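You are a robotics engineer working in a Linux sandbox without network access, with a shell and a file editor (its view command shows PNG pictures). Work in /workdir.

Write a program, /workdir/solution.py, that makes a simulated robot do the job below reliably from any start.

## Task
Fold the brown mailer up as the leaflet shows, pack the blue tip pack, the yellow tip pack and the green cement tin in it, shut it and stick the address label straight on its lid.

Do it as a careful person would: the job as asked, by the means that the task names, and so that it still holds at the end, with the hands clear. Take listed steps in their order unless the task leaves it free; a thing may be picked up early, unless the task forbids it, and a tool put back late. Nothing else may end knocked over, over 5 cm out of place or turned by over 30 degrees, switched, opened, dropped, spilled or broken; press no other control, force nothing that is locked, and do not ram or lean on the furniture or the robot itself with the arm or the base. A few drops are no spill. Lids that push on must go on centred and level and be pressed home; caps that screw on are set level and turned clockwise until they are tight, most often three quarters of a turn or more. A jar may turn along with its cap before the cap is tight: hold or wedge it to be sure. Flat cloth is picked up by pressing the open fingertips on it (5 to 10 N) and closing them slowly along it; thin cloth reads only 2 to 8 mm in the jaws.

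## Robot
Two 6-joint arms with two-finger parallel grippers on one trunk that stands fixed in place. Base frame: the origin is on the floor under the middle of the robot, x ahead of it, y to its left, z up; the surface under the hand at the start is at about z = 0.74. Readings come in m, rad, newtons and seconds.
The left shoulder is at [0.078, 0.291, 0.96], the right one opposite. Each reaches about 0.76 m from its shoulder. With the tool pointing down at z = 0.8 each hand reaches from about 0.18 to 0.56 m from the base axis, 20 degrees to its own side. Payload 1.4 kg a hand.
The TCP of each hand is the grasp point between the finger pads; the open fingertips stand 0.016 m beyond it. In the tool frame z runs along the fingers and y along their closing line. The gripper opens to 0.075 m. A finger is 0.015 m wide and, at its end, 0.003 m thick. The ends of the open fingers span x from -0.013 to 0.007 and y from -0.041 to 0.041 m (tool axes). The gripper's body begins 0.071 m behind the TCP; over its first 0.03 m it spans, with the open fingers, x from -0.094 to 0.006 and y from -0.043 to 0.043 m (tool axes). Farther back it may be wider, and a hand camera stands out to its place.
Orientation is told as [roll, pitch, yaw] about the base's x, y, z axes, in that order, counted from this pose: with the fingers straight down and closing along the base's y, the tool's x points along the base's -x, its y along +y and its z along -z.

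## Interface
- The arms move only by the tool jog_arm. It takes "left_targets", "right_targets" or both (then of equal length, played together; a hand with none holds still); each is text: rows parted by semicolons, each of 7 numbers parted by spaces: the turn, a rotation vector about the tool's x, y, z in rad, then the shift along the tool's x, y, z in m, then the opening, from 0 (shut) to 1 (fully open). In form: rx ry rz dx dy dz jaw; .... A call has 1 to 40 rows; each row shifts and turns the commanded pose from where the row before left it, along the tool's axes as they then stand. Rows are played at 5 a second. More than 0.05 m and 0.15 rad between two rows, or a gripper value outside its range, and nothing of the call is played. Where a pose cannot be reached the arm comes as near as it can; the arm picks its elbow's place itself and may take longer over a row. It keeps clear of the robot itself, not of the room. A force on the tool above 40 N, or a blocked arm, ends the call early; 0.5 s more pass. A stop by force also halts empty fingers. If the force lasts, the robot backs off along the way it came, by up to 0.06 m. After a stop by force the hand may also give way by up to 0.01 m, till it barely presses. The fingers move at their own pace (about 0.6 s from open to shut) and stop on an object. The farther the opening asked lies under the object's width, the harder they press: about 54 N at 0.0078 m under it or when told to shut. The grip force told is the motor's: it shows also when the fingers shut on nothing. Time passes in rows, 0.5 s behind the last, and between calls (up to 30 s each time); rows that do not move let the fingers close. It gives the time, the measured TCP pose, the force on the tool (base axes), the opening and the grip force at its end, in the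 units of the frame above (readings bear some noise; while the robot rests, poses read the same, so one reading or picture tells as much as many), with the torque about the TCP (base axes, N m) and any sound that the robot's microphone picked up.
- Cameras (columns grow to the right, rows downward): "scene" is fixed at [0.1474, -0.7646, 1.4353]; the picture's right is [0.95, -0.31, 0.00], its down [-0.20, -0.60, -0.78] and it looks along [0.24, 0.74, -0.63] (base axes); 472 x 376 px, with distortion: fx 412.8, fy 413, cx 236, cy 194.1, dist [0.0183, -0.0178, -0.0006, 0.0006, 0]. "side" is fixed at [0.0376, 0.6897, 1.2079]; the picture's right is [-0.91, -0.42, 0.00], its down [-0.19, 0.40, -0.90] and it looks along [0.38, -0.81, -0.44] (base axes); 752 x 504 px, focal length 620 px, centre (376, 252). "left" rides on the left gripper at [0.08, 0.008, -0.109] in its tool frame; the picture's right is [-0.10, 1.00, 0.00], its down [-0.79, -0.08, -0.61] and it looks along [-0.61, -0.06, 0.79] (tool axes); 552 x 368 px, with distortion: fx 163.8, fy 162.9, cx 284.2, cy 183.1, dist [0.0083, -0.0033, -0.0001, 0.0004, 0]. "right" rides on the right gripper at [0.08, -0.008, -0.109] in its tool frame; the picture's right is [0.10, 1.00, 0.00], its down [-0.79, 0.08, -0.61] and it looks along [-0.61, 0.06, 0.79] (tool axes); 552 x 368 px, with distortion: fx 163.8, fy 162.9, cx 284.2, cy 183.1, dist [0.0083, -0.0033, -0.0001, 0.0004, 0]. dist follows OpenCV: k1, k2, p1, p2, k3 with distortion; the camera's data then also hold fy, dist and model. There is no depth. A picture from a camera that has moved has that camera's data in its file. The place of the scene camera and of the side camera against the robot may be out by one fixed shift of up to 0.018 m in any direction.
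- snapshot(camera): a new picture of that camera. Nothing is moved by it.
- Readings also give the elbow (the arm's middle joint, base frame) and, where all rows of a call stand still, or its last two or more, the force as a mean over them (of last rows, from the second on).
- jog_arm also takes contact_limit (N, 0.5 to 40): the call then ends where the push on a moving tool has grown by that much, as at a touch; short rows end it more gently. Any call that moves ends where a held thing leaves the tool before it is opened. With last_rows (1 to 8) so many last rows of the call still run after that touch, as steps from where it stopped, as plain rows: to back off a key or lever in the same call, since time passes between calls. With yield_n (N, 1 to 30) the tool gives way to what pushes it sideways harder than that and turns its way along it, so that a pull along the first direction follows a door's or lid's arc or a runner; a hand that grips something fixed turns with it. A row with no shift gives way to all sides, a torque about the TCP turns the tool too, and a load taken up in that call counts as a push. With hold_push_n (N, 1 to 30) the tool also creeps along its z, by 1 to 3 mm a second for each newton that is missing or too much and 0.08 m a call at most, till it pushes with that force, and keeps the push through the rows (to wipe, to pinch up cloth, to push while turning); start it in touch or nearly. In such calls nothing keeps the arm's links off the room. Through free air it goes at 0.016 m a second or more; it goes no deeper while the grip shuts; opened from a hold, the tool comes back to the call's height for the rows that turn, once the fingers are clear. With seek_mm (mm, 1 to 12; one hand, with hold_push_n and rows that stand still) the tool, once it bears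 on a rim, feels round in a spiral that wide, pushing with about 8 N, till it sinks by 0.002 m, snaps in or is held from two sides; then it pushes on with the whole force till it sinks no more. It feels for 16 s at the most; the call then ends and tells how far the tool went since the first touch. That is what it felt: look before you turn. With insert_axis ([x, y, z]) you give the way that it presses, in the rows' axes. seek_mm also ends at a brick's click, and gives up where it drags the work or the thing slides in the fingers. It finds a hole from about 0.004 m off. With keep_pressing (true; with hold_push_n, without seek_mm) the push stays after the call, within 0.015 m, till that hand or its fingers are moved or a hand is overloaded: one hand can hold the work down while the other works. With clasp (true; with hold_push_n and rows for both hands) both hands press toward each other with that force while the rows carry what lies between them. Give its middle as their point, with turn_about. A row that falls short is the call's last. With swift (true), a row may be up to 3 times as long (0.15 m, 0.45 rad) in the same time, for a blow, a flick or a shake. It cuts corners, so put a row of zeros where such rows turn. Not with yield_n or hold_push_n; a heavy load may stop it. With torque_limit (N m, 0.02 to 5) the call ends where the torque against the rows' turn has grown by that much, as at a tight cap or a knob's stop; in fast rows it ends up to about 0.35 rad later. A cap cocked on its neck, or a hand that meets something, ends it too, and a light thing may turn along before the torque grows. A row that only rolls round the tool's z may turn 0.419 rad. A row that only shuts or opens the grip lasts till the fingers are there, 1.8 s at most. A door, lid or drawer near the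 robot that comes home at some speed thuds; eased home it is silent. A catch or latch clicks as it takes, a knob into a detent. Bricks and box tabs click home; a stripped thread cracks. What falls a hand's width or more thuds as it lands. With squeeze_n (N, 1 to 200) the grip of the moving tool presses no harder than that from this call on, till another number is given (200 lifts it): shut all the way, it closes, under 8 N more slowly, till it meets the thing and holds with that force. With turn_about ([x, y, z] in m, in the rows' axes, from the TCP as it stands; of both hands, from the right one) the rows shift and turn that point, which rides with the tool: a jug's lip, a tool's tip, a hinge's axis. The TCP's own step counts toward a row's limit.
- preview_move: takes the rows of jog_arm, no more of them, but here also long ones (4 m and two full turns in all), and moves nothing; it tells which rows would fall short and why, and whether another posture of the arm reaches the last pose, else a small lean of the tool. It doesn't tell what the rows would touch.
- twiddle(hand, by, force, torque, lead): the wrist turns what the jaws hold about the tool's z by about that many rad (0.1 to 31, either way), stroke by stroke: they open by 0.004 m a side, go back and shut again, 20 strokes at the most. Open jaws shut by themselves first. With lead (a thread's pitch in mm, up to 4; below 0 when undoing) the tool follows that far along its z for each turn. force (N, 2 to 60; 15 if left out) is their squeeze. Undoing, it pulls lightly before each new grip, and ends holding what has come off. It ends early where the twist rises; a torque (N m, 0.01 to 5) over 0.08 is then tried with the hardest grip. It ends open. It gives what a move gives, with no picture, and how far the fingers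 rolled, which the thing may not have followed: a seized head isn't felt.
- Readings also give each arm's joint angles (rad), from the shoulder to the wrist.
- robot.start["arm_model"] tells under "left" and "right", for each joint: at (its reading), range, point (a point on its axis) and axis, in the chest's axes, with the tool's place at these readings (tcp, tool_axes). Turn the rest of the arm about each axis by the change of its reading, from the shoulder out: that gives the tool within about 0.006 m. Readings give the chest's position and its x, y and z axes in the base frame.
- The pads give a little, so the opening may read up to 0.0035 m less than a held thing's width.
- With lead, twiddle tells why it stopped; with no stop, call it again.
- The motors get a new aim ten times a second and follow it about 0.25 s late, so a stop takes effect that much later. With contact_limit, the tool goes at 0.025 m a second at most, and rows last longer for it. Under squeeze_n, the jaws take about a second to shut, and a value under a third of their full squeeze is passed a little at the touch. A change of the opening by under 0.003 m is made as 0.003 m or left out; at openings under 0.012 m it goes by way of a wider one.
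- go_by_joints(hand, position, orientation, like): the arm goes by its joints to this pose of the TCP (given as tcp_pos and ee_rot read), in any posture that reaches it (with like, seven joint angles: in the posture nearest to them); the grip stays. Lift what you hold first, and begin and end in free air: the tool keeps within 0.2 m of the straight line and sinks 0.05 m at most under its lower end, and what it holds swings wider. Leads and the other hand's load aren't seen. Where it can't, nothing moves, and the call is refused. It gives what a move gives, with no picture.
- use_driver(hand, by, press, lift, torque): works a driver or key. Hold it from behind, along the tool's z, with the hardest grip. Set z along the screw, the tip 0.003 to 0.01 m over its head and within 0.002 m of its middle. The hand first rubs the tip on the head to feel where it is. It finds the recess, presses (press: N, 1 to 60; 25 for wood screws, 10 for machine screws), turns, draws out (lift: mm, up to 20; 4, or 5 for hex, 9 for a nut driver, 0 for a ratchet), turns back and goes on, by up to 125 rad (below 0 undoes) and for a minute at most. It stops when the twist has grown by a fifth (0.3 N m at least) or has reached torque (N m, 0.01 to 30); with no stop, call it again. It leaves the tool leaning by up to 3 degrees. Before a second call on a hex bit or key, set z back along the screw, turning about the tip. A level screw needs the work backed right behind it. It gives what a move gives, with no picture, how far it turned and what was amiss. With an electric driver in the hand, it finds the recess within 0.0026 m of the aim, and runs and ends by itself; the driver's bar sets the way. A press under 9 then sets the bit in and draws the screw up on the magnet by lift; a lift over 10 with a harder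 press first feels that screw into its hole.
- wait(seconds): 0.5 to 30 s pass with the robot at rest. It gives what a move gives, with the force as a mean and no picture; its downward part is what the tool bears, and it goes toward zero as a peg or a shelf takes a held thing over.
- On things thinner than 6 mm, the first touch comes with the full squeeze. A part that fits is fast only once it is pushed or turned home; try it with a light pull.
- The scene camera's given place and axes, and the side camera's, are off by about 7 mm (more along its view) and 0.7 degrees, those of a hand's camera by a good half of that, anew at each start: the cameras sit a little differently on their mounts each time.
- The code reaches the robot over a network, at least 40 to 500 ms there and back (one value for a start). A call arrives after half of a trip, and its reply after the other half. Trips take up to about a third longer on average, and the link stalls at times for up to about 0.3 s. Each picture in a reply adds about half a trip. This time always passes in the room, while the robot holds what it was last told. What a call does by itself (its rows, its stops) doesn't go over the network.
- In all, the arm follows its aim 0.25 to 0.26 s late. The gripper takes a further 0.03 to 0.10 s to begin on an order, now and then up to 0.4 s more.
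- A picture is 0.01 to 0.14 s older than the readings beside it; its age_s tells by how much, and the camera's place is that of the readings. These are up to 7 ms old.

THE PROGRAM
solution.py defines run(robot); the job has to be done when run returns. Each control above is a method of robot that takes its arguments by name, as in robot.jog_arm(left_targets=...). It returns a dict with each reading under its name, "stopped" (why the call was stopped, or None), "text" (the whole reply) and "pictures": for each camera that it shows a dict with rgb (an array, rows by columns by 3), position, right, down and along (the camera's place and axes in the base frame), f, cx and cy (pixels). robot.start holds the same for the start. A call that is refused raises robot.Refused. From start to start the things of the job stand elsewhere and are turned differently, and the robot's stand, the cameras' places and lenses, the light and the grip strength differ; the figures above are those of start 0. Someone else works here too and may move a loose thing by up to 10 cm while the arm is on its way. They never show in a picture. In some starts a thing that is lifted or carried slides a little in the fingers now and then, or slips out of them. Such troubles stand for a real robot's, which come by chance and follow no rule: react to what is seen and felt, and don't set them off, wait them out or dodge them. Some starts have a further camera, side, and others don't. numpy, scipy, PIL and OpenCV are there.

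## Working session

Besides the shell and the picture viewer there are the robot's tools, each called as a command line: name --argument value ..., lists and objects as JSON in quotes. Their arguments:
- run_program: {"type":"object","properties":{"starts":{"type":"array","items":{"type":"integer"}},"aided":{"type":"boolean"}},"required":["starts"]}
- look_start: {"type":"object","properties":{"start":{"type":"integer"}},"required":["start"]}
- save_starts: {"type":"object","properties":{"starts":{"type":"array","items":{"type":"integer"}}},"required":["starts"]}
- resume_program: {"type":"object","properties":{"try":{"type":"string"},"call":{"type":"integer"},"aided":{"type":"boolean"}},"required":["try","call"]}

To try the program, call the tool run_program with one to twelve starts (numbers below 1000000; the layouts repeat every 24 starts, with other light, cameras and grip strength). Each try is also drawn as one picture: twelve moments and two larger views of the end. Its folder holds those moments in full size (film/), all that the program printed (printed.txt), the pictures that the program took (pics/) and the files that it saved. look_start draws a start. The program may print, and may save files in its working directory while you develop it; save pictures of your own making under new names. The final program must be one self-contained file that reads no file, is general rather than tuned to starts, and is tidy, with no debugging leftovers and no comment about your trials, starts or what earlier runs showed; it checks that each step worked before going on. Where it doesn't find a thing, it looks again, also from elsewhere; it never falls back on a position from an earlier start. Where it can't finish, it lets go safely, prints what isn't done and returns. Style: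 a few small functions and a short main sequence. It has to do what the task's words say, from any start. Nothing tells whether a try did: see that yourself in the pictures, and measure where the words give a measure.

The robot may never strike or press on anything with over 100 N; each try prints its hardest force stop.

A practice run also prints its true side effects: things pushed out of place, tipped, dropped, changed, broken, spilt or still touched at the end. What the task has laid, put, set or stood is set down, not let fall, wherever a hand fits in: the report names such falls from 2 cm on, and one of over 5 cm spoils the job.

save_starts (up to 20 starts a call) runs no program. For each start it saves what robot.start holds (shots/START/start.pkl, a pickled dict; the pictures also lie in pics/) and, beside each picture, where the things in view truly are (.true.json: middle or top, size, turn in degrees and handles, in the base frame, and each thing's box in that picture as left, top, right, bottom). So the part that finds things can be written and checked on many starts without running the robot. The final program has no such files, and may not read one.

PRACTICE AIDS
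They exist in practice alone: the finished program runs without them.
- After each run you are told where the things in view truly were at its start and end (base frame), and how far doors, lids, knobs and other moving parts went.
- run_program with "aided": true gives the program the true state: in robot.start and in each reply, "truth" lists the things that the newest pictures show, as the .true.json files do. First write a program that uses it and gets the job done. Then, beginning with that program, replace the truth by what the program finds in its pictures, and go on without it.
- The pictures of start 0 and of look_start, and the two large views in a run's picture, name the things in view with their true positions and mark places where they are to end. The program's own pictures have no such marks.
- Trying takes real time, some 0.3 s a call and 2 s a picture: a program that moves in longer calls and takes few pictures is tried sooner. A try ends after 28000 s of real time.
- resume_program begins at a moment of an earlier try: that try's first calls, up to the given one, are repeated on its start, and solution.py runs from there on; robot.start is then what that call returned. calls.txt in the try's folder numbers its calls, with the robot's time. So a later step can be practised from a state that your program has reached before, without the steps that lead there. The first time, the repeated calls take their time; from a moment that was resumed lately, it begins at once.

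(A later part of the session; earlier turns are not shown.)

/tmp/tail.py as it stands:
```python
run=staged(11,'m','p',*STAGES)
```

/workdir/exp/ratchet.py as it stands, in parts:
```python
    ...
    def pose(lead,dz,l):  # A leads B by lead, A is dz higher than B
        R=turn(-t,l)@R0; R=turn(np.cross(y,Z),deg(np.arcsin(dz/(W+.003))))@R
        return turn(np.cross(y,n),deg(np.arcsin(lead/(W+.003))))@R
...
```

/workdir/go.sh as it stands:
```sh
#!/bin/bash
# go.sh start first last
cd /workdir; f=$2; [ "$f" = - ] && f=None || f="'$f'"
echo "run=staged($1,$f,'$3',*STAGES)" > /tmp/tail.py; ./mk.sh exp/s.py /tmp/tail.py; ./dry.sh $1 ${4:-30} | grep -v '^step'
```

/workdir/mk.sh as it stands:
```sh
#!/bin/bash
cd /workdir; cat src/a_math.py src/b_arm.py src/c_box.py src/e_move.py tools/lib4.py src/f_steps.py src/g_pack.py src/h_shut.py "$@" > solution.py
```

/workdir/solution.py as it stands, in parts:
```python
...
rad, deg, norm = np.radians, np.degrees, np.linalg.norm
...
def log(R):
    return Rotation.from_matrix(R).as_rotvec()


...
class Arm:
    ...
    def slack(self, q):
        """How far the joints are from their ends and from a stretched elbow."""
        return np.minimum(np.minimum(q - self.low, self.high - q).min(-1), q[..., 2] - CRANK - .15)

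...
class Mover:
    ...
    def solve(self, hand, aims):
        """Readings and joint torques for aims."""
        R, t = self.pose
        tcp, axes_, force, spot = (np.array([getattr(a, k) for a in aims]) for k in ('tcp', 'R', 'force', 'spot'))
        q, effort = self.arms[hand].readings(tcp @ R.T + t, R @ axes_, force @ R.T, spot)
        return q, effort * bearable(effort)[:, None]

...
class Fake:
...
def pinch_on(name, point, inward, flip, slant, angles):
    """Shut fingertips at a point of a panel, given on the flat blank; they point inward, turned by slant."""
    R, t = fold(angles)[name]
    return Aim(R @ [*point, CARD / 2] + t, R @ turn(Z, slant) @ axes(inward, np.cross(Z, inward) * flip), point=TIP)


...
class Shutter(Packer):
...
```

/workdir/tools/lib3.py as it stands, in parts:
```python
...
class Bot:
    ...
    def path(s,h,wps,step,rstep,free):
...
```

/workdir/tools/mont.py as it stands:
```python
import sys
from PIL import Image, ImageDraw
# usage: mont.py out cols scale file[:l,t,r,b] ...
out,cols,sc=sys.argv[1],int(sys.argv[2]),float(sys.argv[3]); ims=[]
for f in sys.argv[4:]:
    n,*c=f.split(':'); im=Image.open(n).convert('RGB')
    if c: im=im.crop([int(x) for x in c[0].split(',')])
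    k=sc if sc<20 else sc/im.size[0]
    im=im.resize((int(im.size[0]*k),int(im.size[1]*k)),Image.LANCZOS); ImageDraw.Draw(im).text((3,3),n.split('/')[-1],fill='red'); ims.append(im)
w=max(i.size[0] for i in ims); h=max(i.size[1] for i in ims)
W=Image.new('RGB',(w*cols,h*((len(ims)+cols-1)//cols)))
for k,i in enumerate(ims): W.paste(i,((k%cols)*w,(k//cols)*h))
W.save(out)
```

```bash
cd /workdir && cat src/f_steps.py
```

```text
# ---------------------------------------------------------------- folding

ON_BASE = [(abs(u) * 2, (u, v)) for u, v in product((-.06, -.03, 0, .03, .06), (-.02, .01, .04))]
ON_BACK = [(abs(u) * 2, (u, .1)) for u in (-.06, -.04, -.02, 0, .02, .04, .06)]


def steps(start, end, size):
    return np.linspace(start, end, int(abs(end - start) / size) + 2)


def flap(name):
    """A panel and all that hang on it."""
    return [name] + [part for child, panel in PANELS.items() if panel.parent == name for part in flap(child)]


def pad_on(name, angles, along, flip, tilt, angle, lean, depth=0., jaw=.03):
    """The pad of the rear finger behind a flap's free edge, its tip reaching by depth past that edge."""
    hinge, axis, way, up = crease(name, angles, 0)
    out, face = crease(name, angles, angle)[2:]
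    leaning = turn(-axis, lean)
    R = leaning @ turn(way, tilt) @ axes(-up, axis * flip)
    corner = TIP - .006 * U * np.sign(np.round(R[:, 0] @ leaning @ up, 3))
    down = -leaning @ up if face @ leaning @ up > 0 else -out
    edge = hinge + axis * along + out * PANELS[name].reach() - face * CARD / 2
    return Aim(edge + depth * down, R, jaw, point=corner, finger=np.sign(R[:, 1] @ way))


def pinch_on(name, point, inward, flip, slant, angles):
    """Shut fingertips at a point of a panel, given on the flat blank; they point inward, turned by slant."""
    R, t = fold(angles)[name]
    return Aim(R @ [*point, CARD / 2] + t, R @ turn(Z, slant) @ axes(inward, np.cross(Z, inward) * flip), point=TIP)


class Folder(Bot):
    def stands(self, hand, spots, brace):
        """Ways for a hand to press the mailer down with both fingertips, each as hard as the soft arm may."""
        arm, (R, t) = self.arms[hand], self.pose
        costs, aims = [], []
        for (cost, spot), tilt, swing, flip in product(spots, (12, 28, 42), range(-120, 121, 30), (0, 180)):
            out = turn(Z, swing) @ unit(((t - arm.foot) @ R + [*spot, 0]) * [1, 1, 0])
            hand_axes = axes(out * np.sin(rad(tilt)) - Z * np.cos(rad(tilt)), -out) @ turn(Z, flip)
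            costs.append(cost)
            aims.append(Aim([*spot, CARD], hand_axes, .03, brace - 25 * Z, TOE if flip else HEEL))
        q = self.solve(hand, aims)[0]
        forces = np.maximum(25 * np.minimum(*(bearable(arm.effort(q, R @ f - 25 * Z)) for f in (NONE, 1.3 * brace))), 13)
        slacks = arm.slack(self.solve(hand, [aim.by(Z * .05) for aim in aims])[0])
        return [(cost + (25 - f) / 40, [aim.but(force=brace - f * Z)])
                for cost, aim, f, slack in zip(costs, aims, forces, slacks) if slack > 0]

    def leave(self, hand, height=.05):
        """Takes a pressing hand off the mailer."""
        if self.holding(hand):
            slack = self.aim(hand).but(force=NONE)
            self.move(**{hand: [slack, slack.by(Z * height)]})

    def park(self, hand):
        """Puts a hand up on its own side."""
        self.leave(hand)
        R, t = self.pose
        home = Aim([.3, .3 * self.arms[hand].side, .98], axes(U * .3 - Z, -U), self.goal[hand].jaw)
        self.travel(hand, home.moved(R.T, -R.T @ t))

    def approach(self, hand, aim):
        """Travels to an aim, once the other hand has made room for it."""
        other = OTHER[hand]
        there = self.arms[hand].balls(self.solve(hand, [aim])[0][0], aim.jaw)
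        busy = self.holding(other) or self.goal[other].jaw == 0
        if not busy and gap_between(there, self.arms[other].balls(self.joints(other), OPEN)) < .04:
            self.park(other)
        self.leave(hand)
        self.travel(hand, aim)

    def team(self, hand, options, states, touch, spots, brace=NONE):
        """Picks one of the options for a hand's work, and has the other hand hold the mailer down for it."""
        other = OTHER[hand]
        work = self.rank(hand, options, states, touch, keep=40)
        stands = self.stands(other, spots, brace)
        held = self.aim(other).but(force=brace + self.aim(other).force * Z)
        if self.holding(other):
            stands += [(cost - .25, [held]) for cost, spot in spots if norm(held.p[:2] - spot) < .015]
        choice, stand = self.pair(work, self.rank(other, stands, states, keep=60))
        stand = stands[stand][1][0]
        self.trace('team', hand, mm(stand.p), round(stand.force[2]), stand.R[:, 2].round(1), self.margin[0][:4], self.margin[1][:4], *self.margin[2:])
        if stand is not held:
            self.leave(hand)
            self.approach(other, stand.by(Z * .05, force=NONE))
            self.move(**{other: [stand.by(Z * h, force=NONE) for h in (.008, .004, .001, -.001)] + [stand.but(force=stand.force * Z)]})
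        return choice

    def pick(self, hand, options, states, touch, later=None):
        """Picks one of the options for a hand's work next to the other hand, which may go to a later aim meanwhile."""
        beside = [self.aim(OTHER[hand])] + [later or self.aim(OTHER[hand])] * (len(options[0][1]) - 1)
        other = self.rank(OTHER[hand], [(0, beside)], [{}])[0]._replace(grade=1.1)
        choice = self.pair(self.rank(hand, options, states, touch, keep=40), [other])[0]
        self.trace('pick', hand, choice, self.margin[0][:4], *self.margin[2:])
        return choice

    def pads(self, name, alongs, fuss=1):
        """Places along a flap's edge and turns of the hand, with their costs."""
        return [(cost + fuss * abs(tilt) / 300, partial(pad_on, name, dict(self.angles), along, flip, tilt))
                for (cost, along), flip, tilt in product(alongs, (1, -1), (0, -12, 12, -24, 24, -36, 36))]

    def pry(self, hand, name, alongs, spots, angle=45, push=6.5):
        """Lifts a flap off the table by the friction of a pad on its edge, until its crease takes a set."""
        def at(pad, a):
            way, face = crease(name, self.angles, a)[2:]
            return pad(a, 5 - .3 * a, jaw=.045).but(force=(-way + .3 * face * min(1, a / 14)) * push)
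        pads, out = self.pads(name, alongs, 6), crease(name, self.angles, 0)[2]
        pad = pads[self.team(hand, [(cost, [at(pad, 0), at(pad, angle)]) for cost, pad in pads],
                             [{name: 0}, {name: angle}], flap(name), spots, 4 * out)][1]
        self.trace('pry', name, pad.args[2:])
        start = pad(0, 5, jaw=.045)
        self.approach(hand, start.by(out * .01 + Z * .03))
        self.move(**{hand: [start.by(out * .006 + Z * .004), start.by(out * .005, force=-3 * Z)]}, step=.01, push=1.5)
        floor = Z * self.felt(hand).p[2]
        ramp = (.004, 1, 1.5), (.002, 2, 1), (0, 3, 1), (0, 3, 10), (0, push, 10)
        self.move(**{hand: [start.by(floor + out * d, force=-inward * out - down * Z) for d, inward, down in ramp]}, push=1.5, brace=True)
        self.move(**{hand: [at(pad, a).by(floor) for a in steps(0, angle, 3)]}, step=.006, push=1.5, brace=True)
        self.trace('pried', self.tell(hand))
        end = self.aim(hand).but(force=NONE)
        self.move(**{hand: [end.by(out * .008), end.by(out * .03 + Z * .015)]}, brace=True)
        self.look(hand, pose=name != 'base')

    def get_behind(self, hand, at, start, out):
        behind = at(start).by(out * .02)
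        self.approach(hand, behind.by(Z * .04))
        self.move(**{hand: [behind, at(start)]}, step=.01)

    def sweeping(self, pad, a):
        aim = pad(a, np.interp(a, [15, 60, 120, 165], [25, 20, 5, 3]), .013)
        return aim.by(Z * max(.002 - aim.p[2], 0))

    def overbend(self, hand, name, alongs, spots, angle=176):
        """Pushes a flap that stands off the table over onto its neighbour, and lets it come back upright."""
        start, out = self.angles[name], crease(name, self.angles, 0)[2]
        pads, marks = self.pads(name, alongs), np.linspace(start, angle, 6)
        at = partial(self.sweeping, pads[self.team(hand, [(cost, [self.sweeping(pad, a) for a in marks]) for cost, pad in pads],
                                                   [{name: a} for a in marks], flap(name), spots, 3 * out)][1])
        self.trace('overbend', name, at.args[0].args[2:])
        self.get_behind(hand, at, start, out)
        self.follow(hand, at, steps(start, angle, 14), 14); self.look(hand, pose=False)
        self.move(**{hand: [at(a) for a in steps(angle, angle * .44, 10)]}, brace=True)
        self.move(**{hand: at(angle * .44).by(out * .005 + Z * .04)})
        self.angles[name] = angle * .5

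    def turn_ear(self, hand):
        """Pinches an ear of the standing front wall and turns it in, far past square, so that it stays in."""
        s, ear = SIDES[hand], hand + ' front ear'
        state = lambda a: {'front': self.angles['front'] + 5, ear: a}

        def at(flip, slant, a):
            return pinch_on(ear, (s * .128, -.111), V, flip, slant, state(a))
        marks, ways = np.linspace(10, 157, 5), list(product((1, -1), range(-30, 31, 10)))
        options = [(abs(slant) / 200, [at(flip, slant, a) for a in marks]) for flip, slant in ways]
        at = partial(at, *ways[self.team(hand, options, [state(a) for a in marks], [ear, 'front'], ON_BASE + ON_BACK)])
        self.trace('ear', at.args)
        up = -at(10).R[:, 2]
        self.approach(hand, at(10).by(up * .04, jaw=.035))
        self.move(**{hand: [at(10).but(jaw=.035), at(10)]}, step=.01)
        self.trace('pinch', self.last[hand + '_width'], self.tell(hand))
        self.move(**{hand: [at(a) for a in steps(10, 157, 10)]}); self.trace('turned', self.tell(hand)); self.look(hand, pose=False)
        self.move(**{hand: [at(a) for a in steps(157, 85, 10)] + [at(85).but(jaw=.025), at(85).by(-at(85).R[:, 2] * .04, jaw=.025)]})
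        self.angles[ear] = 82

    def start_front(self, hand, spots):
        """Gets a fingertip under a raised front ear, lifts the front wall by the ear's root and sets the ear flat again."""
        s, ear = SIDES[hand], hand + ' front ear'

        def at(pad, a):
            out, face = crease('front', {}, a)[2:]
            return pad(a, np.interp(a, [20, 85], [28, 8]), .006).but(
                force=-out * np.interp(a, [40, 85], [3, 0]) + face * np.interp(a, [0, 14, 40], [0, 4, 2.5]))

        def pinched(pad, a):
            hinge, axis = crease(ear, {'front': 85})[:2]
            return pad(85, 5, .013, CARD).on(TIP).by(s * .011 * U, jaw=0).turned(hinge, axis, a)
        pads = self.pads('front', [(0, -s * .104)], 20)
        options = [(cost, [at(pad, 5), at(pad, 50), pinched(pad, -30)]) for cost, pad in pads]
        pad = pads[self.team(hand, options, [{}, {'front': 50}, {'front': 85}], ['front', ear], spots, -3 * V)][1]
        entry = pad(0, 30).by(s * .022 * U + Z * .003)
        self.approach(hand, entry.by(-V * .01 + Z * .03))
        self.move(**{hand: entry.by(-V * .006)}, step=.01)
        entry = entry.by(Z * (entry.p[2] - self.felt(hand).p[2]))
        self.move(**{hand: [entry.by(V * .005, force=2 * V), entry.by(V * .005 - s * .021 * U, force=3 * V - s * 3 * U + Z)]},
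                  step=.005, push=1, brace=True)
        self.trace('wedged', self.tell(hand))
        self.follow(hand, partial(at, pad), [5, 12, 22, 35, 50, 67, 85])
        self.move(**{hand: [pinched(pad, 0).but(jaw=.02), pinched(pad, 0)]}, step=.006, brace=True)
        self.trace('pinch', self.last[hand + '_width'], self.tell(hand))
        self.move(**{hand: [pinched(pad, a) for a in (-10, -20, -30)]}); self.look(hand)
        self.move(**{hand: [pinched(pad, -10), pinched(pad, -10).but(jaw=.04), pinched(pad, -10).by(Z * .035, jaw=.04)]})

    def start_side(self, hand, spots):
        """Pushes a raised inner wall upright, pinches it and lifts the outer wall by it."""
        s, top, outer = SIDES[hand], hand + ' top', hand + ' outer'
        start = sum(self.angles[hand + part] for part in (' outer', ' top', ' inner'))
        state = lambda a, b: {outer: a, top: b - a, hand + ' inner': 0}

        def lifted(pad, a, upright=90):
            hinge = crease(top, {outer: a})[0]
            return pad(upright, 90 - upright, .018, CARD).on(TIP).by(hinge - PANELS[top].hinge, jaw=0)
        pads = [(cost, partial(pad_on, top, {}, *pad.args[2:])) for cost, pad in self.pads(top, [(0, 0)], 3)]
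        options = [(cost, [self.sweeping(pad, start), lifted(pad, 0), lifted(pad, 88)]) for cost, pad in pads]
        pad = pads[self.team(hand, options, [state(0, start), state(0, 90), state(88, 90)], flap(outer), spots, 3 * s * U)][1]
        self.trace('side', pad.args[2:])
        self.get_behind(hand, partial(self.sweeping, pad), start, s * U)
        self.follow(hand, partial(self.sweeping, pad), steps(start, 88, 16))
        self.move(**{hand: [lifted(pad, 5).but(jaw=.015), lifted(pad, 5)]}, step=.01, squeeze=200, brace=True)
        self.trace('pinch', self.last[hand + '_width'], self.tell(hand)); self.look(hand, pose=False)
        self.follow(hand, partial(lifted, pad), steps(5, 88, 14)); self.look(hand, pose=False)
        end = lifted(pad, 50, 70)
        self.move(**{hand: [lifted(pad, 70, 80), end, end.but(jaw=.05), end.by(-end.R[:, 2] * .04, jaw=.05)]}, brace=True)
        self.angles.update(state(44, 55))

    def swung(self, grip, angle, weight=6):
        """A grip on a back ear, given for the upright wall, with the wall at this angle; it presses the base down."""
        aim = grip.turned(PANELS['back'].hinge, U, angle - 90)
        moment = np.interp(angle, [0, 15, 35], [0, .36, .22])
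        under = np.array([aim.p[0], PANELS['back'].hinge[1] - moment / weight, aim.p[2]])
        return aim.on(aim.R.T @ (under - aim.tcp)).but(force=-weight * Z)

    def pinch(self, hand, aim, squeeze=200, jaw=.03):
        """Comes in along the fingers and shuts them."""
        aim = aim.on(TIP).but(force=NONE)
        self.approach(hand, aim.by(-aim.R[:, 2] * .055, jaw=jaw))
        self.move(**{hand: [aim.but(jaw=jaw), aim.but(jaw=0)]}, step=.012, squeeze=squeeze)
        self.trace('pinch', self.last[hand + '_width'], self.tell(hand))

    def let_go(self, hand, jaw=.03, back=.055):
        aim = self.felt(hand).on(TIP).but(force=NONE)
        self.move(**{hand: [aim, aim.but(jaw=jaw), aim.by(-aim.R[:, 2] * back, jaw=jaw)]})

    def raise_back(self, hand, angle):
        """Pinches a standing back ear, takes the back wall over from the other hand and swings it up to an angle."""
        s, ear, start = SIDES[hand], hand + ' back ear', self.angles['back']
        grips = [Aim([s * .095, .034, .036], turn(U, 90 - start + tilt) @ axes(-Z, -V)) for tilt in range(-15, 16, 5)]
        marks = np.linspace(start, angle, 4)
        grip = grips[self.pick(hand, [(k / 50, [self.swung(g, a) for a in marks]) for k, g in enumerate(grips)],
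                               [{'back': a} for a in marks], [ear, 'back'])]
        self.pinch(hand, self.swung(grip, start))
        if start > 30:
            self.let_go(OTHER[hand])
        self.move(**{hand: [self.swung(grip, a) for a in steps(start, angle, 4)]})
        self.trace('swung', self.tell(hand))
        self.angles['back'] = angle

    def hold_walls(self, hand):
        """Draws the front wall upright with one fingertip on its ear, and sets the other tip on the back ear."""
        s, start = SIDES[hand], self.angles['front']

        def edge(wall, point, angle):
            R, t = fold({**self.angles, wall: angle})[f'{hand} {wall} ear']
            return R @ [*point, CARD / 2] + t
        front = partial(edge, 'front', (s * .139, -.1168))
        span = edge('back', (s * .122, .1256), 88) - front(88)

        def at(flip, lean, a, share=0., weight=4):
            y = flip * unit(span)
            x = turn(span, s * lean) @ unit(np.cross(y, -Z))
            return Aim(front(a) + share * span, np.c_[x, y, np.cross(x, y)], norm(span) - CARD, -weight * Z,
                       TIP + V * flip * norm(span) * (share - .5))
        ways = list(product((1, -1), (0, 6, 12, 18)))
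        options = [(lean / 100, [at(flip, lean, a) for a in (start, 88)]) for flip, lean in ways]
        roller = Aim([-s * .09, -.034, .077], turn(U, 30) @ axes(-Z, -V), force=-34 * Z, point=PALM)
        at = partial(at, *ways[self.pick(hand, options, [{}, {'front': 88}], ['front', hand + ' front ear', hand + ' back ear'], roller)])
        self.trace('hold', at.args)
        self.approach(hand, at(start).by(Z * .04))
        self.move(**{hand: [at(start).by(Z * h, force=NONE) for h in (.008, .004, .001)] + [at(start)]}, push=2)
        self.trace('on', self.tell(hand)); self.look(hand, pose=False)
        self.move(**{hand: [at(a).but(force=V * .7 - 4 * Z) for a in steps(start, 88, 3)] + [at(88, .75, 12)]}, push=3)
        self.trace('both', self.tell(hand)); self.look(hand, 'side', pose=False)
        self.let_go(OTHER[hand])
        self.trace('alone', self.tell(hand))
        self.angles.update(back=88, front=88)

    def roll(self, hand):
        """Pushes a side flap up and over the ears, squeezes its inner wall against the outer one and presses it home."""
        s, parts = SIDES[hand], flap(hand + ' outer')
        bent = self.angles[parts[1]] + self.angles[parts[2]]

        def state(a):
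            outer = min(a - bent, 90)
            top = np.interp(a - outer, [0, 90, 180], [0, 25, 70])
            return dict(zip(parts, (outer, top, a - outer - top)))

        def at(v, tilt, a):
            R, t = fold(state(a))[parts[2]]
            point = R @ [s * np.interp(a, [75, 110], [.234, .226]), v, -np.interp(a, [150, 200], [.003, 0])] + t
            lean = np.interp(a, [60, 110, 190, 245], [35, 25, 20, 0])
            hand_axes = turn(s * V, lean) @ turn(U, tilt) @ axes(-Z, -V)
            jaw = (np.interp(a, [170, 195, 260], [.12, .104, .1]) - s * point[0]) / np.cos(rad(lean))
            jaw = np.interp(a, [65, 115], [0, OPEN]) if a < 180 else jaw
            return Aim(point, hand_axes, np.clip(jaw, 0, OPEN), finger=-s * np.sign(hand_axes[0, 1]))

        def home(v, tilt):
            palm = at(v, tilt, 270).on(PALM)
            return palm.but(p=[s * .095, v - .027, .077], jaw=.012)
        start = self.angles[parts[0]] + bent
        marks, ways = np.linspace(start, 265, 8), list(product((-.014, -.007), (26, 29, 32)))
        options = [(tilt / 100, [at(v, tilt, a) for a in marks] + [home(v, tilt)]) for v, tilt in ways]
        way = ways[self.pick(hand, options, [state(a) for a in (*marks, 265)], parts + [hand + ' front ear', hand + ' back ear'])]
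        at, home = partial(at, *way), home(*way)
        self.get_behind(hand, at, start, s * U)
        for first, last in (start, 180), (180, 250):
            self.follow(hand, at, steps(first, last, 17), 20); self.look(hand, pose=False)
        self.move(**{hand: self.aim(hand).on(TIP).but(jaw=0, force=NONE)}, squeeze=200)
        self.trace('squeezed', self.last[hand + '_width'], self.tell(hand)); self.look(hand, pose=False)
        home = home.but(p=[self.felt(hand).p[0], *home.p[1:]])
        self.clicks = 0
        self.move(**{hand: [self.aim(hand).but(jaw=.012), home.by(Z * .008), home.by(Z * .003), home.but(force=-10 * Z)]}, step=.005, push=5)
        self.trace('press', self.last[hand + '_width'], self.tell(hand)); self.look(hand, pose=False)
        light, firm = home.but(force=-10 * Z), home.but(force=-36 * Z)
        for peak in 0, 40, 44, 48:
            self.move(**{hand: [light] + [light.but(jaw=0)] * 5 + [firm.but(jaw=0)] * 2}, push=5, squeeze=7)
            self.trace('press', self.last[hand + '_width'], self.tell(hand), self.clicks); self.look(hand, pose=False)
            self.move(**{hand: [firm.but(jaw=.015)] * 3})
            if peak:
                self.shove(hand, peak)
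            self.trace('open', self.last[hand + '_width'], self.tell(hand), self.clicks); self.look(hand, pose=False)
            if self.clicks:
                break
        self.move(**{hand: home.but(force=-15 * Z, jaw=0)})
        self.angles.update(state(270))

    def drag(self, yaw, centre):
        """Slides the flat blank to a new place with a fingertip of each hand."""
        R, t = self.pose
        spin = (yaw - deg(log(R)[2]) + 180) % 360 - 180
        spots = np.array([[.135, 0, CARD], [.118, .09, CARD], [.118, -.09, CARD]])
        spot = spots[abs(unit(spots) @ (turn(Z, spin / 2) @ R)[0]).argmin()]
        ways = {}
        for hand, s in SIDES.items():
            on = spot * [s, s, 1]
            places = [t + ([*centre, TABLE] - t) * k + turn(Z, spin * k) @ R @ on for k in np.linspace(0, 1, 6)]
            out = unit((places[3] - self.arms[hand].foot) * [1, 1, 0])
            pull = [3 * unit(b - a) for a, b in zip(places, places[1:])]
            ways[hand] = [Aim(p, axes(.3 * out - Z, -out), force=f - 6 * Z, point=HEEL).moved(R.T, -R.T @ t)
                          for p, f in zip(places, [NONE] + pull)]
            self.approach(hand, ways[hand][0].by(Z * .04, force=NONE))
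        self.move(**{hand: [way[0].but(force=NONE), *way] for hand, way in ways.items()}, step=.01, push=3)
        self.trace('drag', self.tell('left'), self.tell('right'))
        self.move(**{hand: way[-1].by((way[-1].p - self.felt(hand).p) * [1, 1, 0]) for hand, way in ways.items()})
        self.trace('drag', self.tell('left'), self.tell('right'))
        self.move(**{hand: [way[-1].but(force=NONE), way[-1].by(Z * .06, force=NONE)] for hand, way in ways.items()})
```

```bash
cd /workdir && cat src/g_pack.py src/h_shut.py exp/s.py
```

```text
# ---------------------------------------------------------------- packing

def leaning(tilt, yaw=0):
    """Tool axes with the jaws level and the fingers pointing down and ahead."""
    return turn(Z, yaw) @ turn(U, tilt) @ axes(-Z, -V)


def filling(name):
    """Spheres that fill an item, about its middle."""
    size = np.array(ITEMS[name])
    return np.array([(*np.array([i, j, 0]) * (size / 2 - .009), .011) for i, j in product(np.linspace(-1, 1, 4), (-1, 0, 1))])


class Packer(Folder):
    def place_of(self, name):
        """A thing's middle and turn in the mailer's frame."""
        (R, t), (centre, yaw) = self.pose, self.things[name]
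        return (centre - t) @ R, yaw - deg(log(R)[2])

    def grips(self, name):
        """Ways to take an item off the table that fit the hand into the mailer too: the grip, its tilt and its offset."""
        (centre, yaw), (length, width, _) = self.place_of(name), ITEMS[name]
        for heading, tilt in product((yaw - 90, yaw + 90) if length > width else range(0, 360, 20), (22, 26, 30, 34, 38)):
            offset = np.interp(tilt, [20, 40], [-.022, .012]) * (length > width)
            yield Aim(centre * [1, 1, 0] + turn(Z, heading) @ V * offset + .007 * Z, leaning(tilt, heading), OPEN), tilt

    def best_grip(self, name):
        grips = list(self.grips(name))
        best = self.rank('left', [(abs(tilt - 30) / 100, [aim, aim.by(Z * .06)]) for aim, tilt in grips], [{}])[0]
        self.trace('grip', name, best.index, best.margins)
        if best.grade < .3:
            raise Failed(f'no room to grip the {name}')
        return grips[best.index]

    def fetch(self, name):
        """Slides an item to a handy place beside the mailer, with two fingertips on its top."""
        (centre, yaw), (length, width, height), (R, t) = self.place_of(name), ITEMS[name], self.pose
        out = unit((centre - (self.arms['left'].foot - t) @ R) * [1, 1, 0])
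        heading, spin = deg(np.arctan2(-out[0], out[1])), (-yaw % 180 - 90) * (length > width)
        start, end = [*centre[:2] - .008 * out[:2], height], [-.205, -.028, height]
        pull = 2 * unit(np.subtract(end, start)) - 5 * Z
        ways = [(tilt / 300 + abs(swing) / 200 + (1 - share) * abs(spin) / 200,
                 [Aim(start, leaning(tilt, heading + swing), .022, pull, HEEL),
                  Aim(end, leaning(min(tilt, 25), heading + swing + share * spin), .022, pull, HEEL)])
                for tilt, swing, share in product((5, 20, 35, 45, 50, 55), (-30, -15, 0, 15, 30), (1, .5, 0))]
        best = self.rank('left', ways, [{}])[0]
        self.trace('fetch', name, best.index, best.margins)
        start, end = ways[best.index][1]
        self.approach('left', start.by(Z * .04))
        self.move(left=[start.by(Z * h, force=NONE) for h in (.008, .004, .001)] + [start.but(force=-5 * Z), start, end], step=.015, push=3)
        self.move(left=[end.but(force=NONE), end.by(Z * .06, force=NONE)])

    def pack(self, name, u, floor):
        """Takes an item off the table and sets it down in the mailer."""
        try:
            grip, tilt = self.best_grip(name)
        except Failed:
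            self.fetch(name); self.look('left', 'scene')
            if self.dry: self.things[name] = self.pose[0] @ [-.205, -.02, .009] + self.pose[1], 0
            grip, tilt = self.best_grip(name)
        width, arm = ITEMS[name][1], self.arms['left']
        self.approach('left', grip.by(Z * .05))
        self.move(left=[grip.by(Z * .01), grip] + [grip.but(jaw=width - .012)] * 4, step=.012, squeeze=12)
        self.trace('gripped', self.last['left_width'], self.last['left_finger_force'], self.tell('left'))
        centre, yaw = self.place_of(name)
        arm.load = filling(name)
        arm.load[:, :3] = (arm.load[:, :3] @ turn(Z, yaw).T + centre - grip.tcp) @ grip.R
        down = Aim([u, np.interp(tilt, [20, 40], [-.019, .015]), floor + .007], leaning(tilt), width - .012)
        above = down.but(p=[*down.p[:2], .105])
        self.move(left=self.aim('left').by(Z * .04))
        self.travel('left', above.but(p=[-.2, down.p[1] - .03, .105]))
        self.move(left=[above.by(-V * .012), above.but(p=[*down.p[:2], .088])], step=.03); self.look('left', pose=False)
        self.move(left=[down.by(Z * .006), down.but(force=-2 * Z)], step=.008)
        self.trace('down', self.last['left_width'], self.tell('left'))
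        arm.load = arm.load[:0]
        free = down.but(jaw=width + .007)
        self.move(left=[down, free, free, above.but(jaw=free.jaw)], step=.015)


# ---------------------------------------------------------------- shutting

class Shutter(Packer):
    def clamp(self, hand):
        """Holds the mailer down by a side wall."""
        grip = Aim([SIDES[hand] * .095, -.012, .045], leaning(34))
        self.approach(hand, grip.by(Z * .05, jaw=.028))
        self.move(**{hand: [grip.but(jaw=.028), grip, grip, grip.but(force=-13 * Z)]}, step=.012, squeeze=200)
        self.trace('clamp', self.last[hand + '_width'], self.tell(hand))

    def bend_tuck(self, hand):
        """Pinches the tuck flap from the side and turns it forward."""
        s = SIDES[hand]

        def at(slant, a):
            return pinch_on('tuck', (s * .057, .272), -s * U, -s, s * slant, {**self.angles, 'tuck': a})
        marks, slants = np.linspace(0, 130, 5), range(10, 61, 10)
        at = partial(at, slants[self.pick(hand, [(slant / 300, [at(slant, a) for a in marks]) for slant in slants],
                                          [{'tuck': a} for a in marks], ['tuck'])])
        self.pinch(hand, at(0))
        self.move(**{hand: [at(a) for a in steps(0, 130, 8)]}); self.trace('turned', self.tell(hand)); self.look(hand, 'side', pose=False)
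        self.move(**{hand: [at(a) for a in steps(130, 70, 10)]})
        self.let_go(hand)
        self.angles['tuck'] = 66

    def bend_wing(self, hand):
        """Sweeps a wing forward and over onto the lid, so that it stays square to it."""
        name = hand + ' wing'
        start, (out, up) = self.angles.get(name, 0), crease(name, self.angles, 0)[2:]

        def at(pad, a):
            return pad(a, np.interp(a, [0, 60, 120, 165], [60, 25, 8, 5]), .015)
        pads, marks = self.pads(name, [(0, SIDES[hand] * -.008)]), np.linspace(start, 176, 6)
        at = partial(at, pads[self.pick(hand, [(cost, [at(pad, a) for a in marks]) for cost, pad in pads],
                                        [{name: a} for a in marks], [name, 'lid'])][1])
        self.trace('wing', at.args[0].args[2:])
        behind = at(start).by(-up * .008)
        self.approach(hand, behind.by(out * .045))
        self.move(**{hand: [behind, at(start)]}, step=.012)
        self.follow(hand, at, steps(start, 90, 14), 12); self.look(hand, pose=False)
        self.follow(hand, at, steps(90, 176, 14), 12); self.look(hand, pose=False)
        self.move(**{hand: [at(176).but(force=-4 * up)] * 2}, brace=True); self.trace('pressed', self.tell(hand)); self.look(hand, 'side', pose=False)
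        self.move(**{hand: [at(a) for a in steps(176, 85, 10)] + [at(85).by(out * .008 + up * .04)]}, brace=True)
        self.angles[name] = 88


NEAR=[(abs(u+.03)*2,(u,v)) for u,v in product((-.07,-.05,-.03),(-.035,-.015))]
def s_drag(b): b.drag(-90,(.418,0)); b.look('scene')
def s_ear(b): b.pry('right','right front ear',[(0,-.012),(.05,0)],NEAR,42); D(b,right_front_ear=17)
def s_start(b):
    b.start_front('right',NEAR); b.look('right','side'); D(b,front=20)
    if b.angles['front']<10: raise Failed('flat')
def s_over(b): b.verbose=True; b.overbend('right','front',[(abs(u)*2,u) for u in(-.07,-.05,-.03,.03,.05,.07)],ON_BASE,148); b.look('right','side','scene'); b.verbose=False
def s_fe(b):
    for h in 'right','left': b.turn_ear(h); b.look(h,'side')
REAR=[(abs(u)*2+(v<.06)*.05,(u,v)) for u,v in product((-.07,-.05,-.03,0,.03,.05,.07),(.035,.09))]
MID=[(abs(u)*2+abs(v)*3,(u,v)) for u,v in product((-.06,-.03,0,.03,.06),(0,.02))]
def side(b,h):
    s=SIDES[h]; ear=h+' back ear'; n=h+' outer'
    b.pry(h,ear,[(0,s*.008)],REAR,50); D(b,**{ear:22})
    b.overbend(h,ear,[(0,s*.008)],REAR); b.look(h)
def flap_up(b,h):
    b.pry(h,h+' top',[(0,0),(.1,.025),(.1,-.025)],MID,55); D(b,**{h+' top':22})
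    b.start_side(h,MID); b.look(h,'side')
def s_back(b): b.park('right'); b.raise_back('left',48); b.look('right'); b.raise_back('right',88); b.look('left','side')
def s_hold(b): b.hold_walls('left'); b.look('right','side','scene')
def s_roll(b): b.roll('right')
def s_roll2(b):
    b.let_go('left',.044); b.look('left','scene','side'); b.roll('left'); b.let_go('right',.03,.08); b.look('right','scene','side')
def s_pack(b):
    b.let_go('left',.03,.08); b.park('right'); b.look('left','scene')
    for n,u,fl in zip(ITEMS,(.034,-.034,0),(.003,.003,.021)):
        b.pack(n,u,fl); b.look('left'); print(mm(b.place_of(n)[0]),round(b.place_of(n)[1]))
def s_tuck(b): b.clamp('left'); b.look('right'); b.bend_tuck('right'); b.look('right','side')
def s_wings(b):
    b.bend_wing('right'); b.look('right'); b.clamp('right'); b.let_go('left'); b.look('left'); b.bend_wing('left'); b.let_go('right'); b.look('left','right','side')
STAGES=[('d',s_drag),('a',s_ear),('b',s_start),('c',s_over),('e',s_fe),('f',lambda b:side(b,'left')),('g',lambda b:side(b,'right')),('i',lambda b:flap_up(b,'right')),('j',lambda b:flap_up(b,'left')),('h',s_back),('l',s_hold),('k',s_roll),('m',s_roll2),('n',s_pack),('o',s_tuck),('p',s_wings)]
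```

```bash
cd /workdir && cat dry.sh && ./go.sh 11 m p 12; cat > /tmp/t1.py <<'E'
import sys; sys.path.insert(0,'/workdir')
from solution import *
b=Shutter(Fake(11),11,'m')
print(b.pose[1],deg(log(b.pose[0])),b.angles)
arm=b.arms['right']; print(arm.low,arm.high)
s=1
for flip in (1,-1):
  for slant in (-60,-40,-20,0,20,40,60):
    aims=[pinch_on('tuck',(s*.057,.272),-s*U,flip,slant,{**b.angles,'tuck':a}) for a in (0,45,90,130)]
    q,e=b.solve('right',aims)
    print(flip,slant,arm.slack(q).round(2),aims[0].R[:,2].round(2),aims[0].R[:,0].round(2), q[:,5].round(1), q[:,4].round(1), q[:,3].round(1))
E
python3 /tmp/t1.py
```

```text
#!/bin/bash
cd /workdir; python3 -c "
exec(compile(open('solution.py').read(),'solution.py','exec'))
run(Fake(${1:-11}))" 2>&1 | grep -v '^ ' | cut -c1-200 | tail -${2:-12}
[-276, -53, 9] -26
grip yellow tip pack 7 [1.258 0.03  0.22  0.08  7.746]
gripped 0.075 0.1 l [-288, 124, 7] d[0, 0, 0] F[0.0, 0.0, 0.0]
down 0.075 l [-34, -2, 10] d[0, 0, 0] F[0.0, 0.0, -2.0]
[-287, 129, 9] 256
grip green cement tin 2 [0.671 0.03  0.302 0.015 7.804]
gripped 0.075 0.1 l [-186, 210, 7] d[0, 0, 0] F[0.0, 0.0, 0.0]
down 0.075 l [0, -2, 28] d[0, 0, 0] F[0.0, 0.0, -2.0]
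[-186, 210, 8] 156
CK n 354
clamp 0.075 l [-95, -12, 45] d[0, 0, 0] F[0.0, 0.0, -13.0]
FAILED the right hand cannot reach
[ 0.422 -0.002  0.74 ] [  0.   0. -90.] {'right front ear': 89.5, 'right outer': 89.6, 'right top': 89.9, 'right inner': 89.5, 'front': 89.1, 'right back ear': 89.5, 'back': 89.1, 'left front ear': 89.9, 'right wing': 0.0, 'left outer': 90.3, 'left top': 91.4, 'left inner': 88.9, 'left back ear': 89.9, 'left wing': 0.0, 'lid': 0.1}
[-2.583 -1.536  0.035 -1.536  0.035 -2.059] [3.019 2.059 3.054 1.536 3.107 2.059]
1 -60 [-1.15 -2.9  -5.88 -2.56] [-0.5   0.01  0.87] [-0.87 -0.01 -0.5 ] [1.2 1.3 1.5 1.7] [1.  0.9 0.8 0.8] [-2.7  3.5  2.8  2.2]
1 -40 [-1.12 -1.77 -1.3  -0.32] [-0.77  0.01  0.64] [-0.64 -0.01 -0.77] [1.3 1.3 1.5 1.7] [0.7 0.6 0.5 0.5] [-2.7  3.3  2.8  1.9]
1 -20 [-0.93 -1.69 -0.83  0.18] [-0.94  0.    0.34] [-0.34 -0.01 -0.94] [1.2 1.2 1.5 1.9] [0.4 0.2 0.2 0.2] [-2.5  3.2  2.4  1.3]
1 0 [ 0.08  0.1   0.02 -0.22] [-1.  0.  0.] [ 0.   -0.01 -1.  ] [-0.  -0.8 -1.6 -2.3] [0.1 0.1 0.1 0.1] [-1.1 -1.3 -1.5 -1.6]
1 20 [ 0.33  0.49 -0.12 -0.75] [-0.94 -0.   -0.34] [ 0.34 -0.01 -0.94] [-1.1 -1.2 -1.6 -1.9] [0.4 0.5 0.6 0.6] [ 0.6 -0.5 -1.7 -2.3]
1 40 [ 0.57  0.78 -0.2  -0.94] [-0.77 -0.01 -0.64] [ 0.64 -0.01 -0.77] [-1.1 -1.2 -1.6 -1.9] [0.7 1.  1.2 1.1] [ 1.  -0.2 -1.7 -2.5]
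1 60 [ 0.23  0.89 -0.15 -1.  ] [-0.5  -0.01 -0.87] [ 0.87 -0.01 -0.5 ] [-1.1 -1.2 -1.6 -2. ] [1.1 1.5 1.8 1.6] [ 1.3  0.  -1.7 -2.5]
-1 -60 [ -0.94  -7.64 -11.68  -7.27] [-0.5   0.01  0.87] [0.87 0.01 0.5 ] [-2.1 -1.9 -1.6 -1.3] [1.1 0.8 0.7 0.8] [-2.5  3.6  2.9  2.2]
-1 -40 [-1.   -3.64 -7.54 -3.34] [-0.77  0.01  0.64] [0.64 0.01 0.77] [-2.1 -2.  -1.6 -1.3] [0.7 0.5 0.4 0.5] [-2.5  3.6  2.9  2.1]
-1 -20 [-0.91 -2.06 -2.75 -0.05] [-0.94  0.    0.34] [0.34 0.01 0.94] [-2.1 -2.1 -1.6 -1.1] [0.4 0.2 0.1 0.2] [-2.4  3.6  2.8  1.6]
-1 0 [-1.09 -0.29  0.07  0.07] [-1.  0.  0.] [0.   0.01 1.  ] [-3.1  2.3  1.6  0.9] [0.1 0.1 0.1 0.1] [-1.3 -1.3 -1.3 -1.3]
-1 20 [ 0.15  0.28  0.11 -0.53] [-0.94 -0.   -0.34] [-0.34  0.01  0.94] [1.9 1.8 1.5 1.3] [0.3 0.4 0.5 0.4] [ 0.5 -0.5 -1.4 -2.1]
-1 40 [ 0.25  0.31 -0.06 -0.83] [-0.77 -0.01 -0.64] [-0.64  0.01  0.77] [1.8 1.7 1.5 1.4] [0.7 0.8 0.9 0.9] [ 0.9 -0.3 -1.6 -2.4]
-1 60 [ 0.22  0.25 -0.17 -1.02] [-0.5  -0.01 -0.87] [-0.87  0.01  0.5 ] [1.8 1.8 1.6 1.3] [1.  1.3 1.4 1.3] [ 1.1 -0.1 -1.7 -2.6]
```

```bash
cd /workdir && ./go.sh 11 m n 12
```

```text
gripped 0.075 0.1 l [-272, -55, 7] d[0, 0, 0] F[0.0, 0.0, 0.0]
down 0.075 l [34, -2, 10] d[0, 0, 0] F[0.0, 0.0, -2.0]
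[-276, -53, 9] -26
grip yellow tip pack 7 [1.258 0.03  0.22  0.08  7.746]
gripped 0.075 0.1 l [-288, 124, 7] d[0, 0, 0] F[0.0, 0.0, 0.0]
down 0.075 l [-34, -2, 10] d[0, 0, 0] F[0.0, 0.0, -2.0]
[-287, 129, 9] 256
grip green cement tin 2 [0.671 0.03  0.302 0.015 7.804]
gripped 0.075 0.1 l [-186, 210, 7] d[0, 0, 0] F[0.0, 0.0, 0.0]
down 0.075 l [0, -2, 28] d[0, 0, 0] F[0.0, 0.0, -2.0]
[-186, 210, 8] 156
CK n 354
```

resume_program --try "runs/077_start11" --call 331 --aided true

```text
start 11: the program ran to its end; ended at 651 s after 31 calls; force stops 0; side effects: none; picture: runs/078_start11/film.png
truly, at the start (base frame, m): brown mailer middle [0.421, -0.001, 0.741], turned -98.0 degrees; blue tip pack middle [0.369, 0.274, 0.749], turned -116.0 degrees; brown mailer inside top [0.425, -0.001, 0.743], turned -98.0 degrees; yellow tip pack middle [0.551, 0.285, 0.749], turned 166.0 degrees; green cement tin middle [0.632, 0.184, 0.748], turned 66.0 degrees; address label middle [0.54, -0.367, 0.815], turned -99.0 degrees; brown mailer right front ear middle [0.313, -0.107, 0.741], turned to -0.0 degrees (shut 90.0, open 0.0); brown mailer right outer wall middle [0.402, -0.135, 0.741], turned to -0.0 degrees (shut 90.0, open 0.0); brown mailer right wall top middle [0.396, -0.174, 0.741], turned to 0.0 degrees (shut 90.0, open 0.0); brown mailer right inner wall middle [0.391, -0.213, 0.741], turned to 0.0 degrees (shut 90.0, open 0.0); brown mailer front wall middle [0.329, 0.012, 0.741], turned to -0.0 degrees (shut 90.0, open 0.0); brown mailer right back ear middle [0.495, -0.133, 0.741], turned to 0.0 degrees (shut 90.0, open 0.0); brown mailer back wall middle [0.513, -0.014, 0.741], turned to -0.0 degrees (shut 90.0, open 0.0); brown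 mailer left front ear middle [0.347, 0.131, 0.741], turned to -0.0 degrees (shut 90.0, open 0.0); brown mailer right lid wing middle [0.587, -0.139, 0.741], turned to 0.0 degrees (shut 90.0, open 0.0); brown mailer left outer wall middle [0.439, 0.133, 0.741], turned to -0.0 degrees (shut 90.0, open 0.0)
truly, at the end (base frame, m): brown mailer middle [0.421, -0.002, 0.741], turned -90.0 degrees; blue tip pack middle [0.424, -0.038, 0.752], turned 179.0 degrees; brown mailer inside top [0.425, -0.002, 0.743], turned -90.0 degrees; yellow tip pack middle [0.419, 0.032, 0.752], turned -180.0 degrees; green cement tin middle [0.417, -0.003, 0.769], turned 66.0 degrees; address label middle [0.54, -0.367, 0.815], turned -99.0 degrees; brown mailer lid middle [0.479, -0.002, 0.869], turned to 0.2 degrees (shut 90.0, open 0.0); brown mailer front wall middle [0.364, -0.001, 0.778], turned to 89.2 degrees (shut 90.0, open 0.0); brown mailer right wall top middle [0.421, -0.097, 0.815], turned to 89.9 degrees (shut 90.0, open 0.0); brown mailer back wall middle [0.478, -0.002, 0.778], turned to 89.2 degrees (shut 90.0, open 0.0); brown mailer left wall top middle [0.422, 0.093, 0.815], turned to 90.4 degrees (shut 90.0, open 0.0); brown mailer right inner wall middle [0.421, -0.093, 0.779], turned to 89.5 degrees (shut 90.0, open 0.0); brown mailer left inner wall middle [0.422, 0.09, 0.779], turned to 89.1 degrees (shut 90.0, open 0.0); brown mailer right outer wall middle [0.421, -0.1, 0.778], turned to 89.6 degrees (shut 90.0, open 0.0); brown mailer left front ear middle [0.39, 0.094, 0.777], turned to 89.5 degrees (shut 90.0, open 0.0); brown mailer tuck flap middle [0.48, -0.002, 0.957], turned to -0.0 degrees (shut 90.0, open 0.0)
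truly, parts that move: brown mailer right front ear turns from 90 (shut) to 0 (open) degrees: -0 at the start, -0 to 90 on the way, 89.5 at the end; brown mailer right outer wall turns from 90 (shut) to 0 (open) degrees: -0 at the start, -0 to 90.5 on the way, 89.6 at the end; brown mailer right wall top turns from 90 (shut) to 0 (open) degrees: 0 at the start, 0 to 91 on the way, 89.9 at the end; brown mailer right inner wall turns from 90 (shut) to 0 (open) degrees: 0 at the start, 0 to 136.5 on the way, 89.5 at the end; brown mailer front wall turns from 90 (shut) to 0 (open) degrees: -0 at the start, -0 to 89.2 on the way, 89.2 at the end; brown mailer right back ear turns from 90 (shut) to 0 (open) degrees: 0 at the start, 0 to 90 on the way, 89.5 at the end; brown mailer back wall turns from 90 (shut) to 0 (open) degrees: -0 at the start, -0 to 89.2 on the way, 89.2 at the end; brown mailer left front ear turns from 90 (shut) to 0 (open) degrees: -0 at the start, -0 to 90.1 on the way, 89.5 at the end
  ([0.421, -0.001, 0.741], -91.0, 0)
grip blue tip pack 7 [0.645 0.03  0.095 0.044 7.708]
gripped 0.049 12.7 l [-271, -67, 5] d[2, -1, -2] F[0.0, -0.1, -0.0]
  
down 0.049 l [34, -6, 8] d[0, -4, -2] F[0.4, 1.0, -2.4]
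  ([0.421, -0.002, 0.741], -90.0, 0)
[35, 3, 12] 269
grip yellow tip pack 7 [1.258 0.03  0.22  0.08  7.746]
gripped 0.0494 7.4 l [-287, 124, 3] d[1, -1, -4] F[-0.0, -0.9, 1.9]
  
down 0.0494 l [-34, -8, 7] d[0, -6, -3] F[0.3, 0.9, -2.6]
  
[-34, -2, 12] -90
grip green cement tin 2 [0.671 0.03  0.302 0.015 7.804]
gripped 0.0555 7.4 l [-186, 211, 4] d[0, 0, -3] F[0.1, -0.3, 0.7]
  
down 0.0555 l [-1, -6, 26] d[-1, -4, -2] F[0.1, 0.7, -2.1]
  
[1, -4, 29] 156
CK n 362
```

```bash
cd /workdir; ls runs/078_start11/pics | tail -8; python3 tools/mont.py v/a.png 2 1 $(ls runs/078_start11/pics/*left.png | tail -4)
```

```text
412_left.json
412_left.png
415_left.json
415_left.png
421_left.json
421_left.png
425_left.json
425_left.png
```

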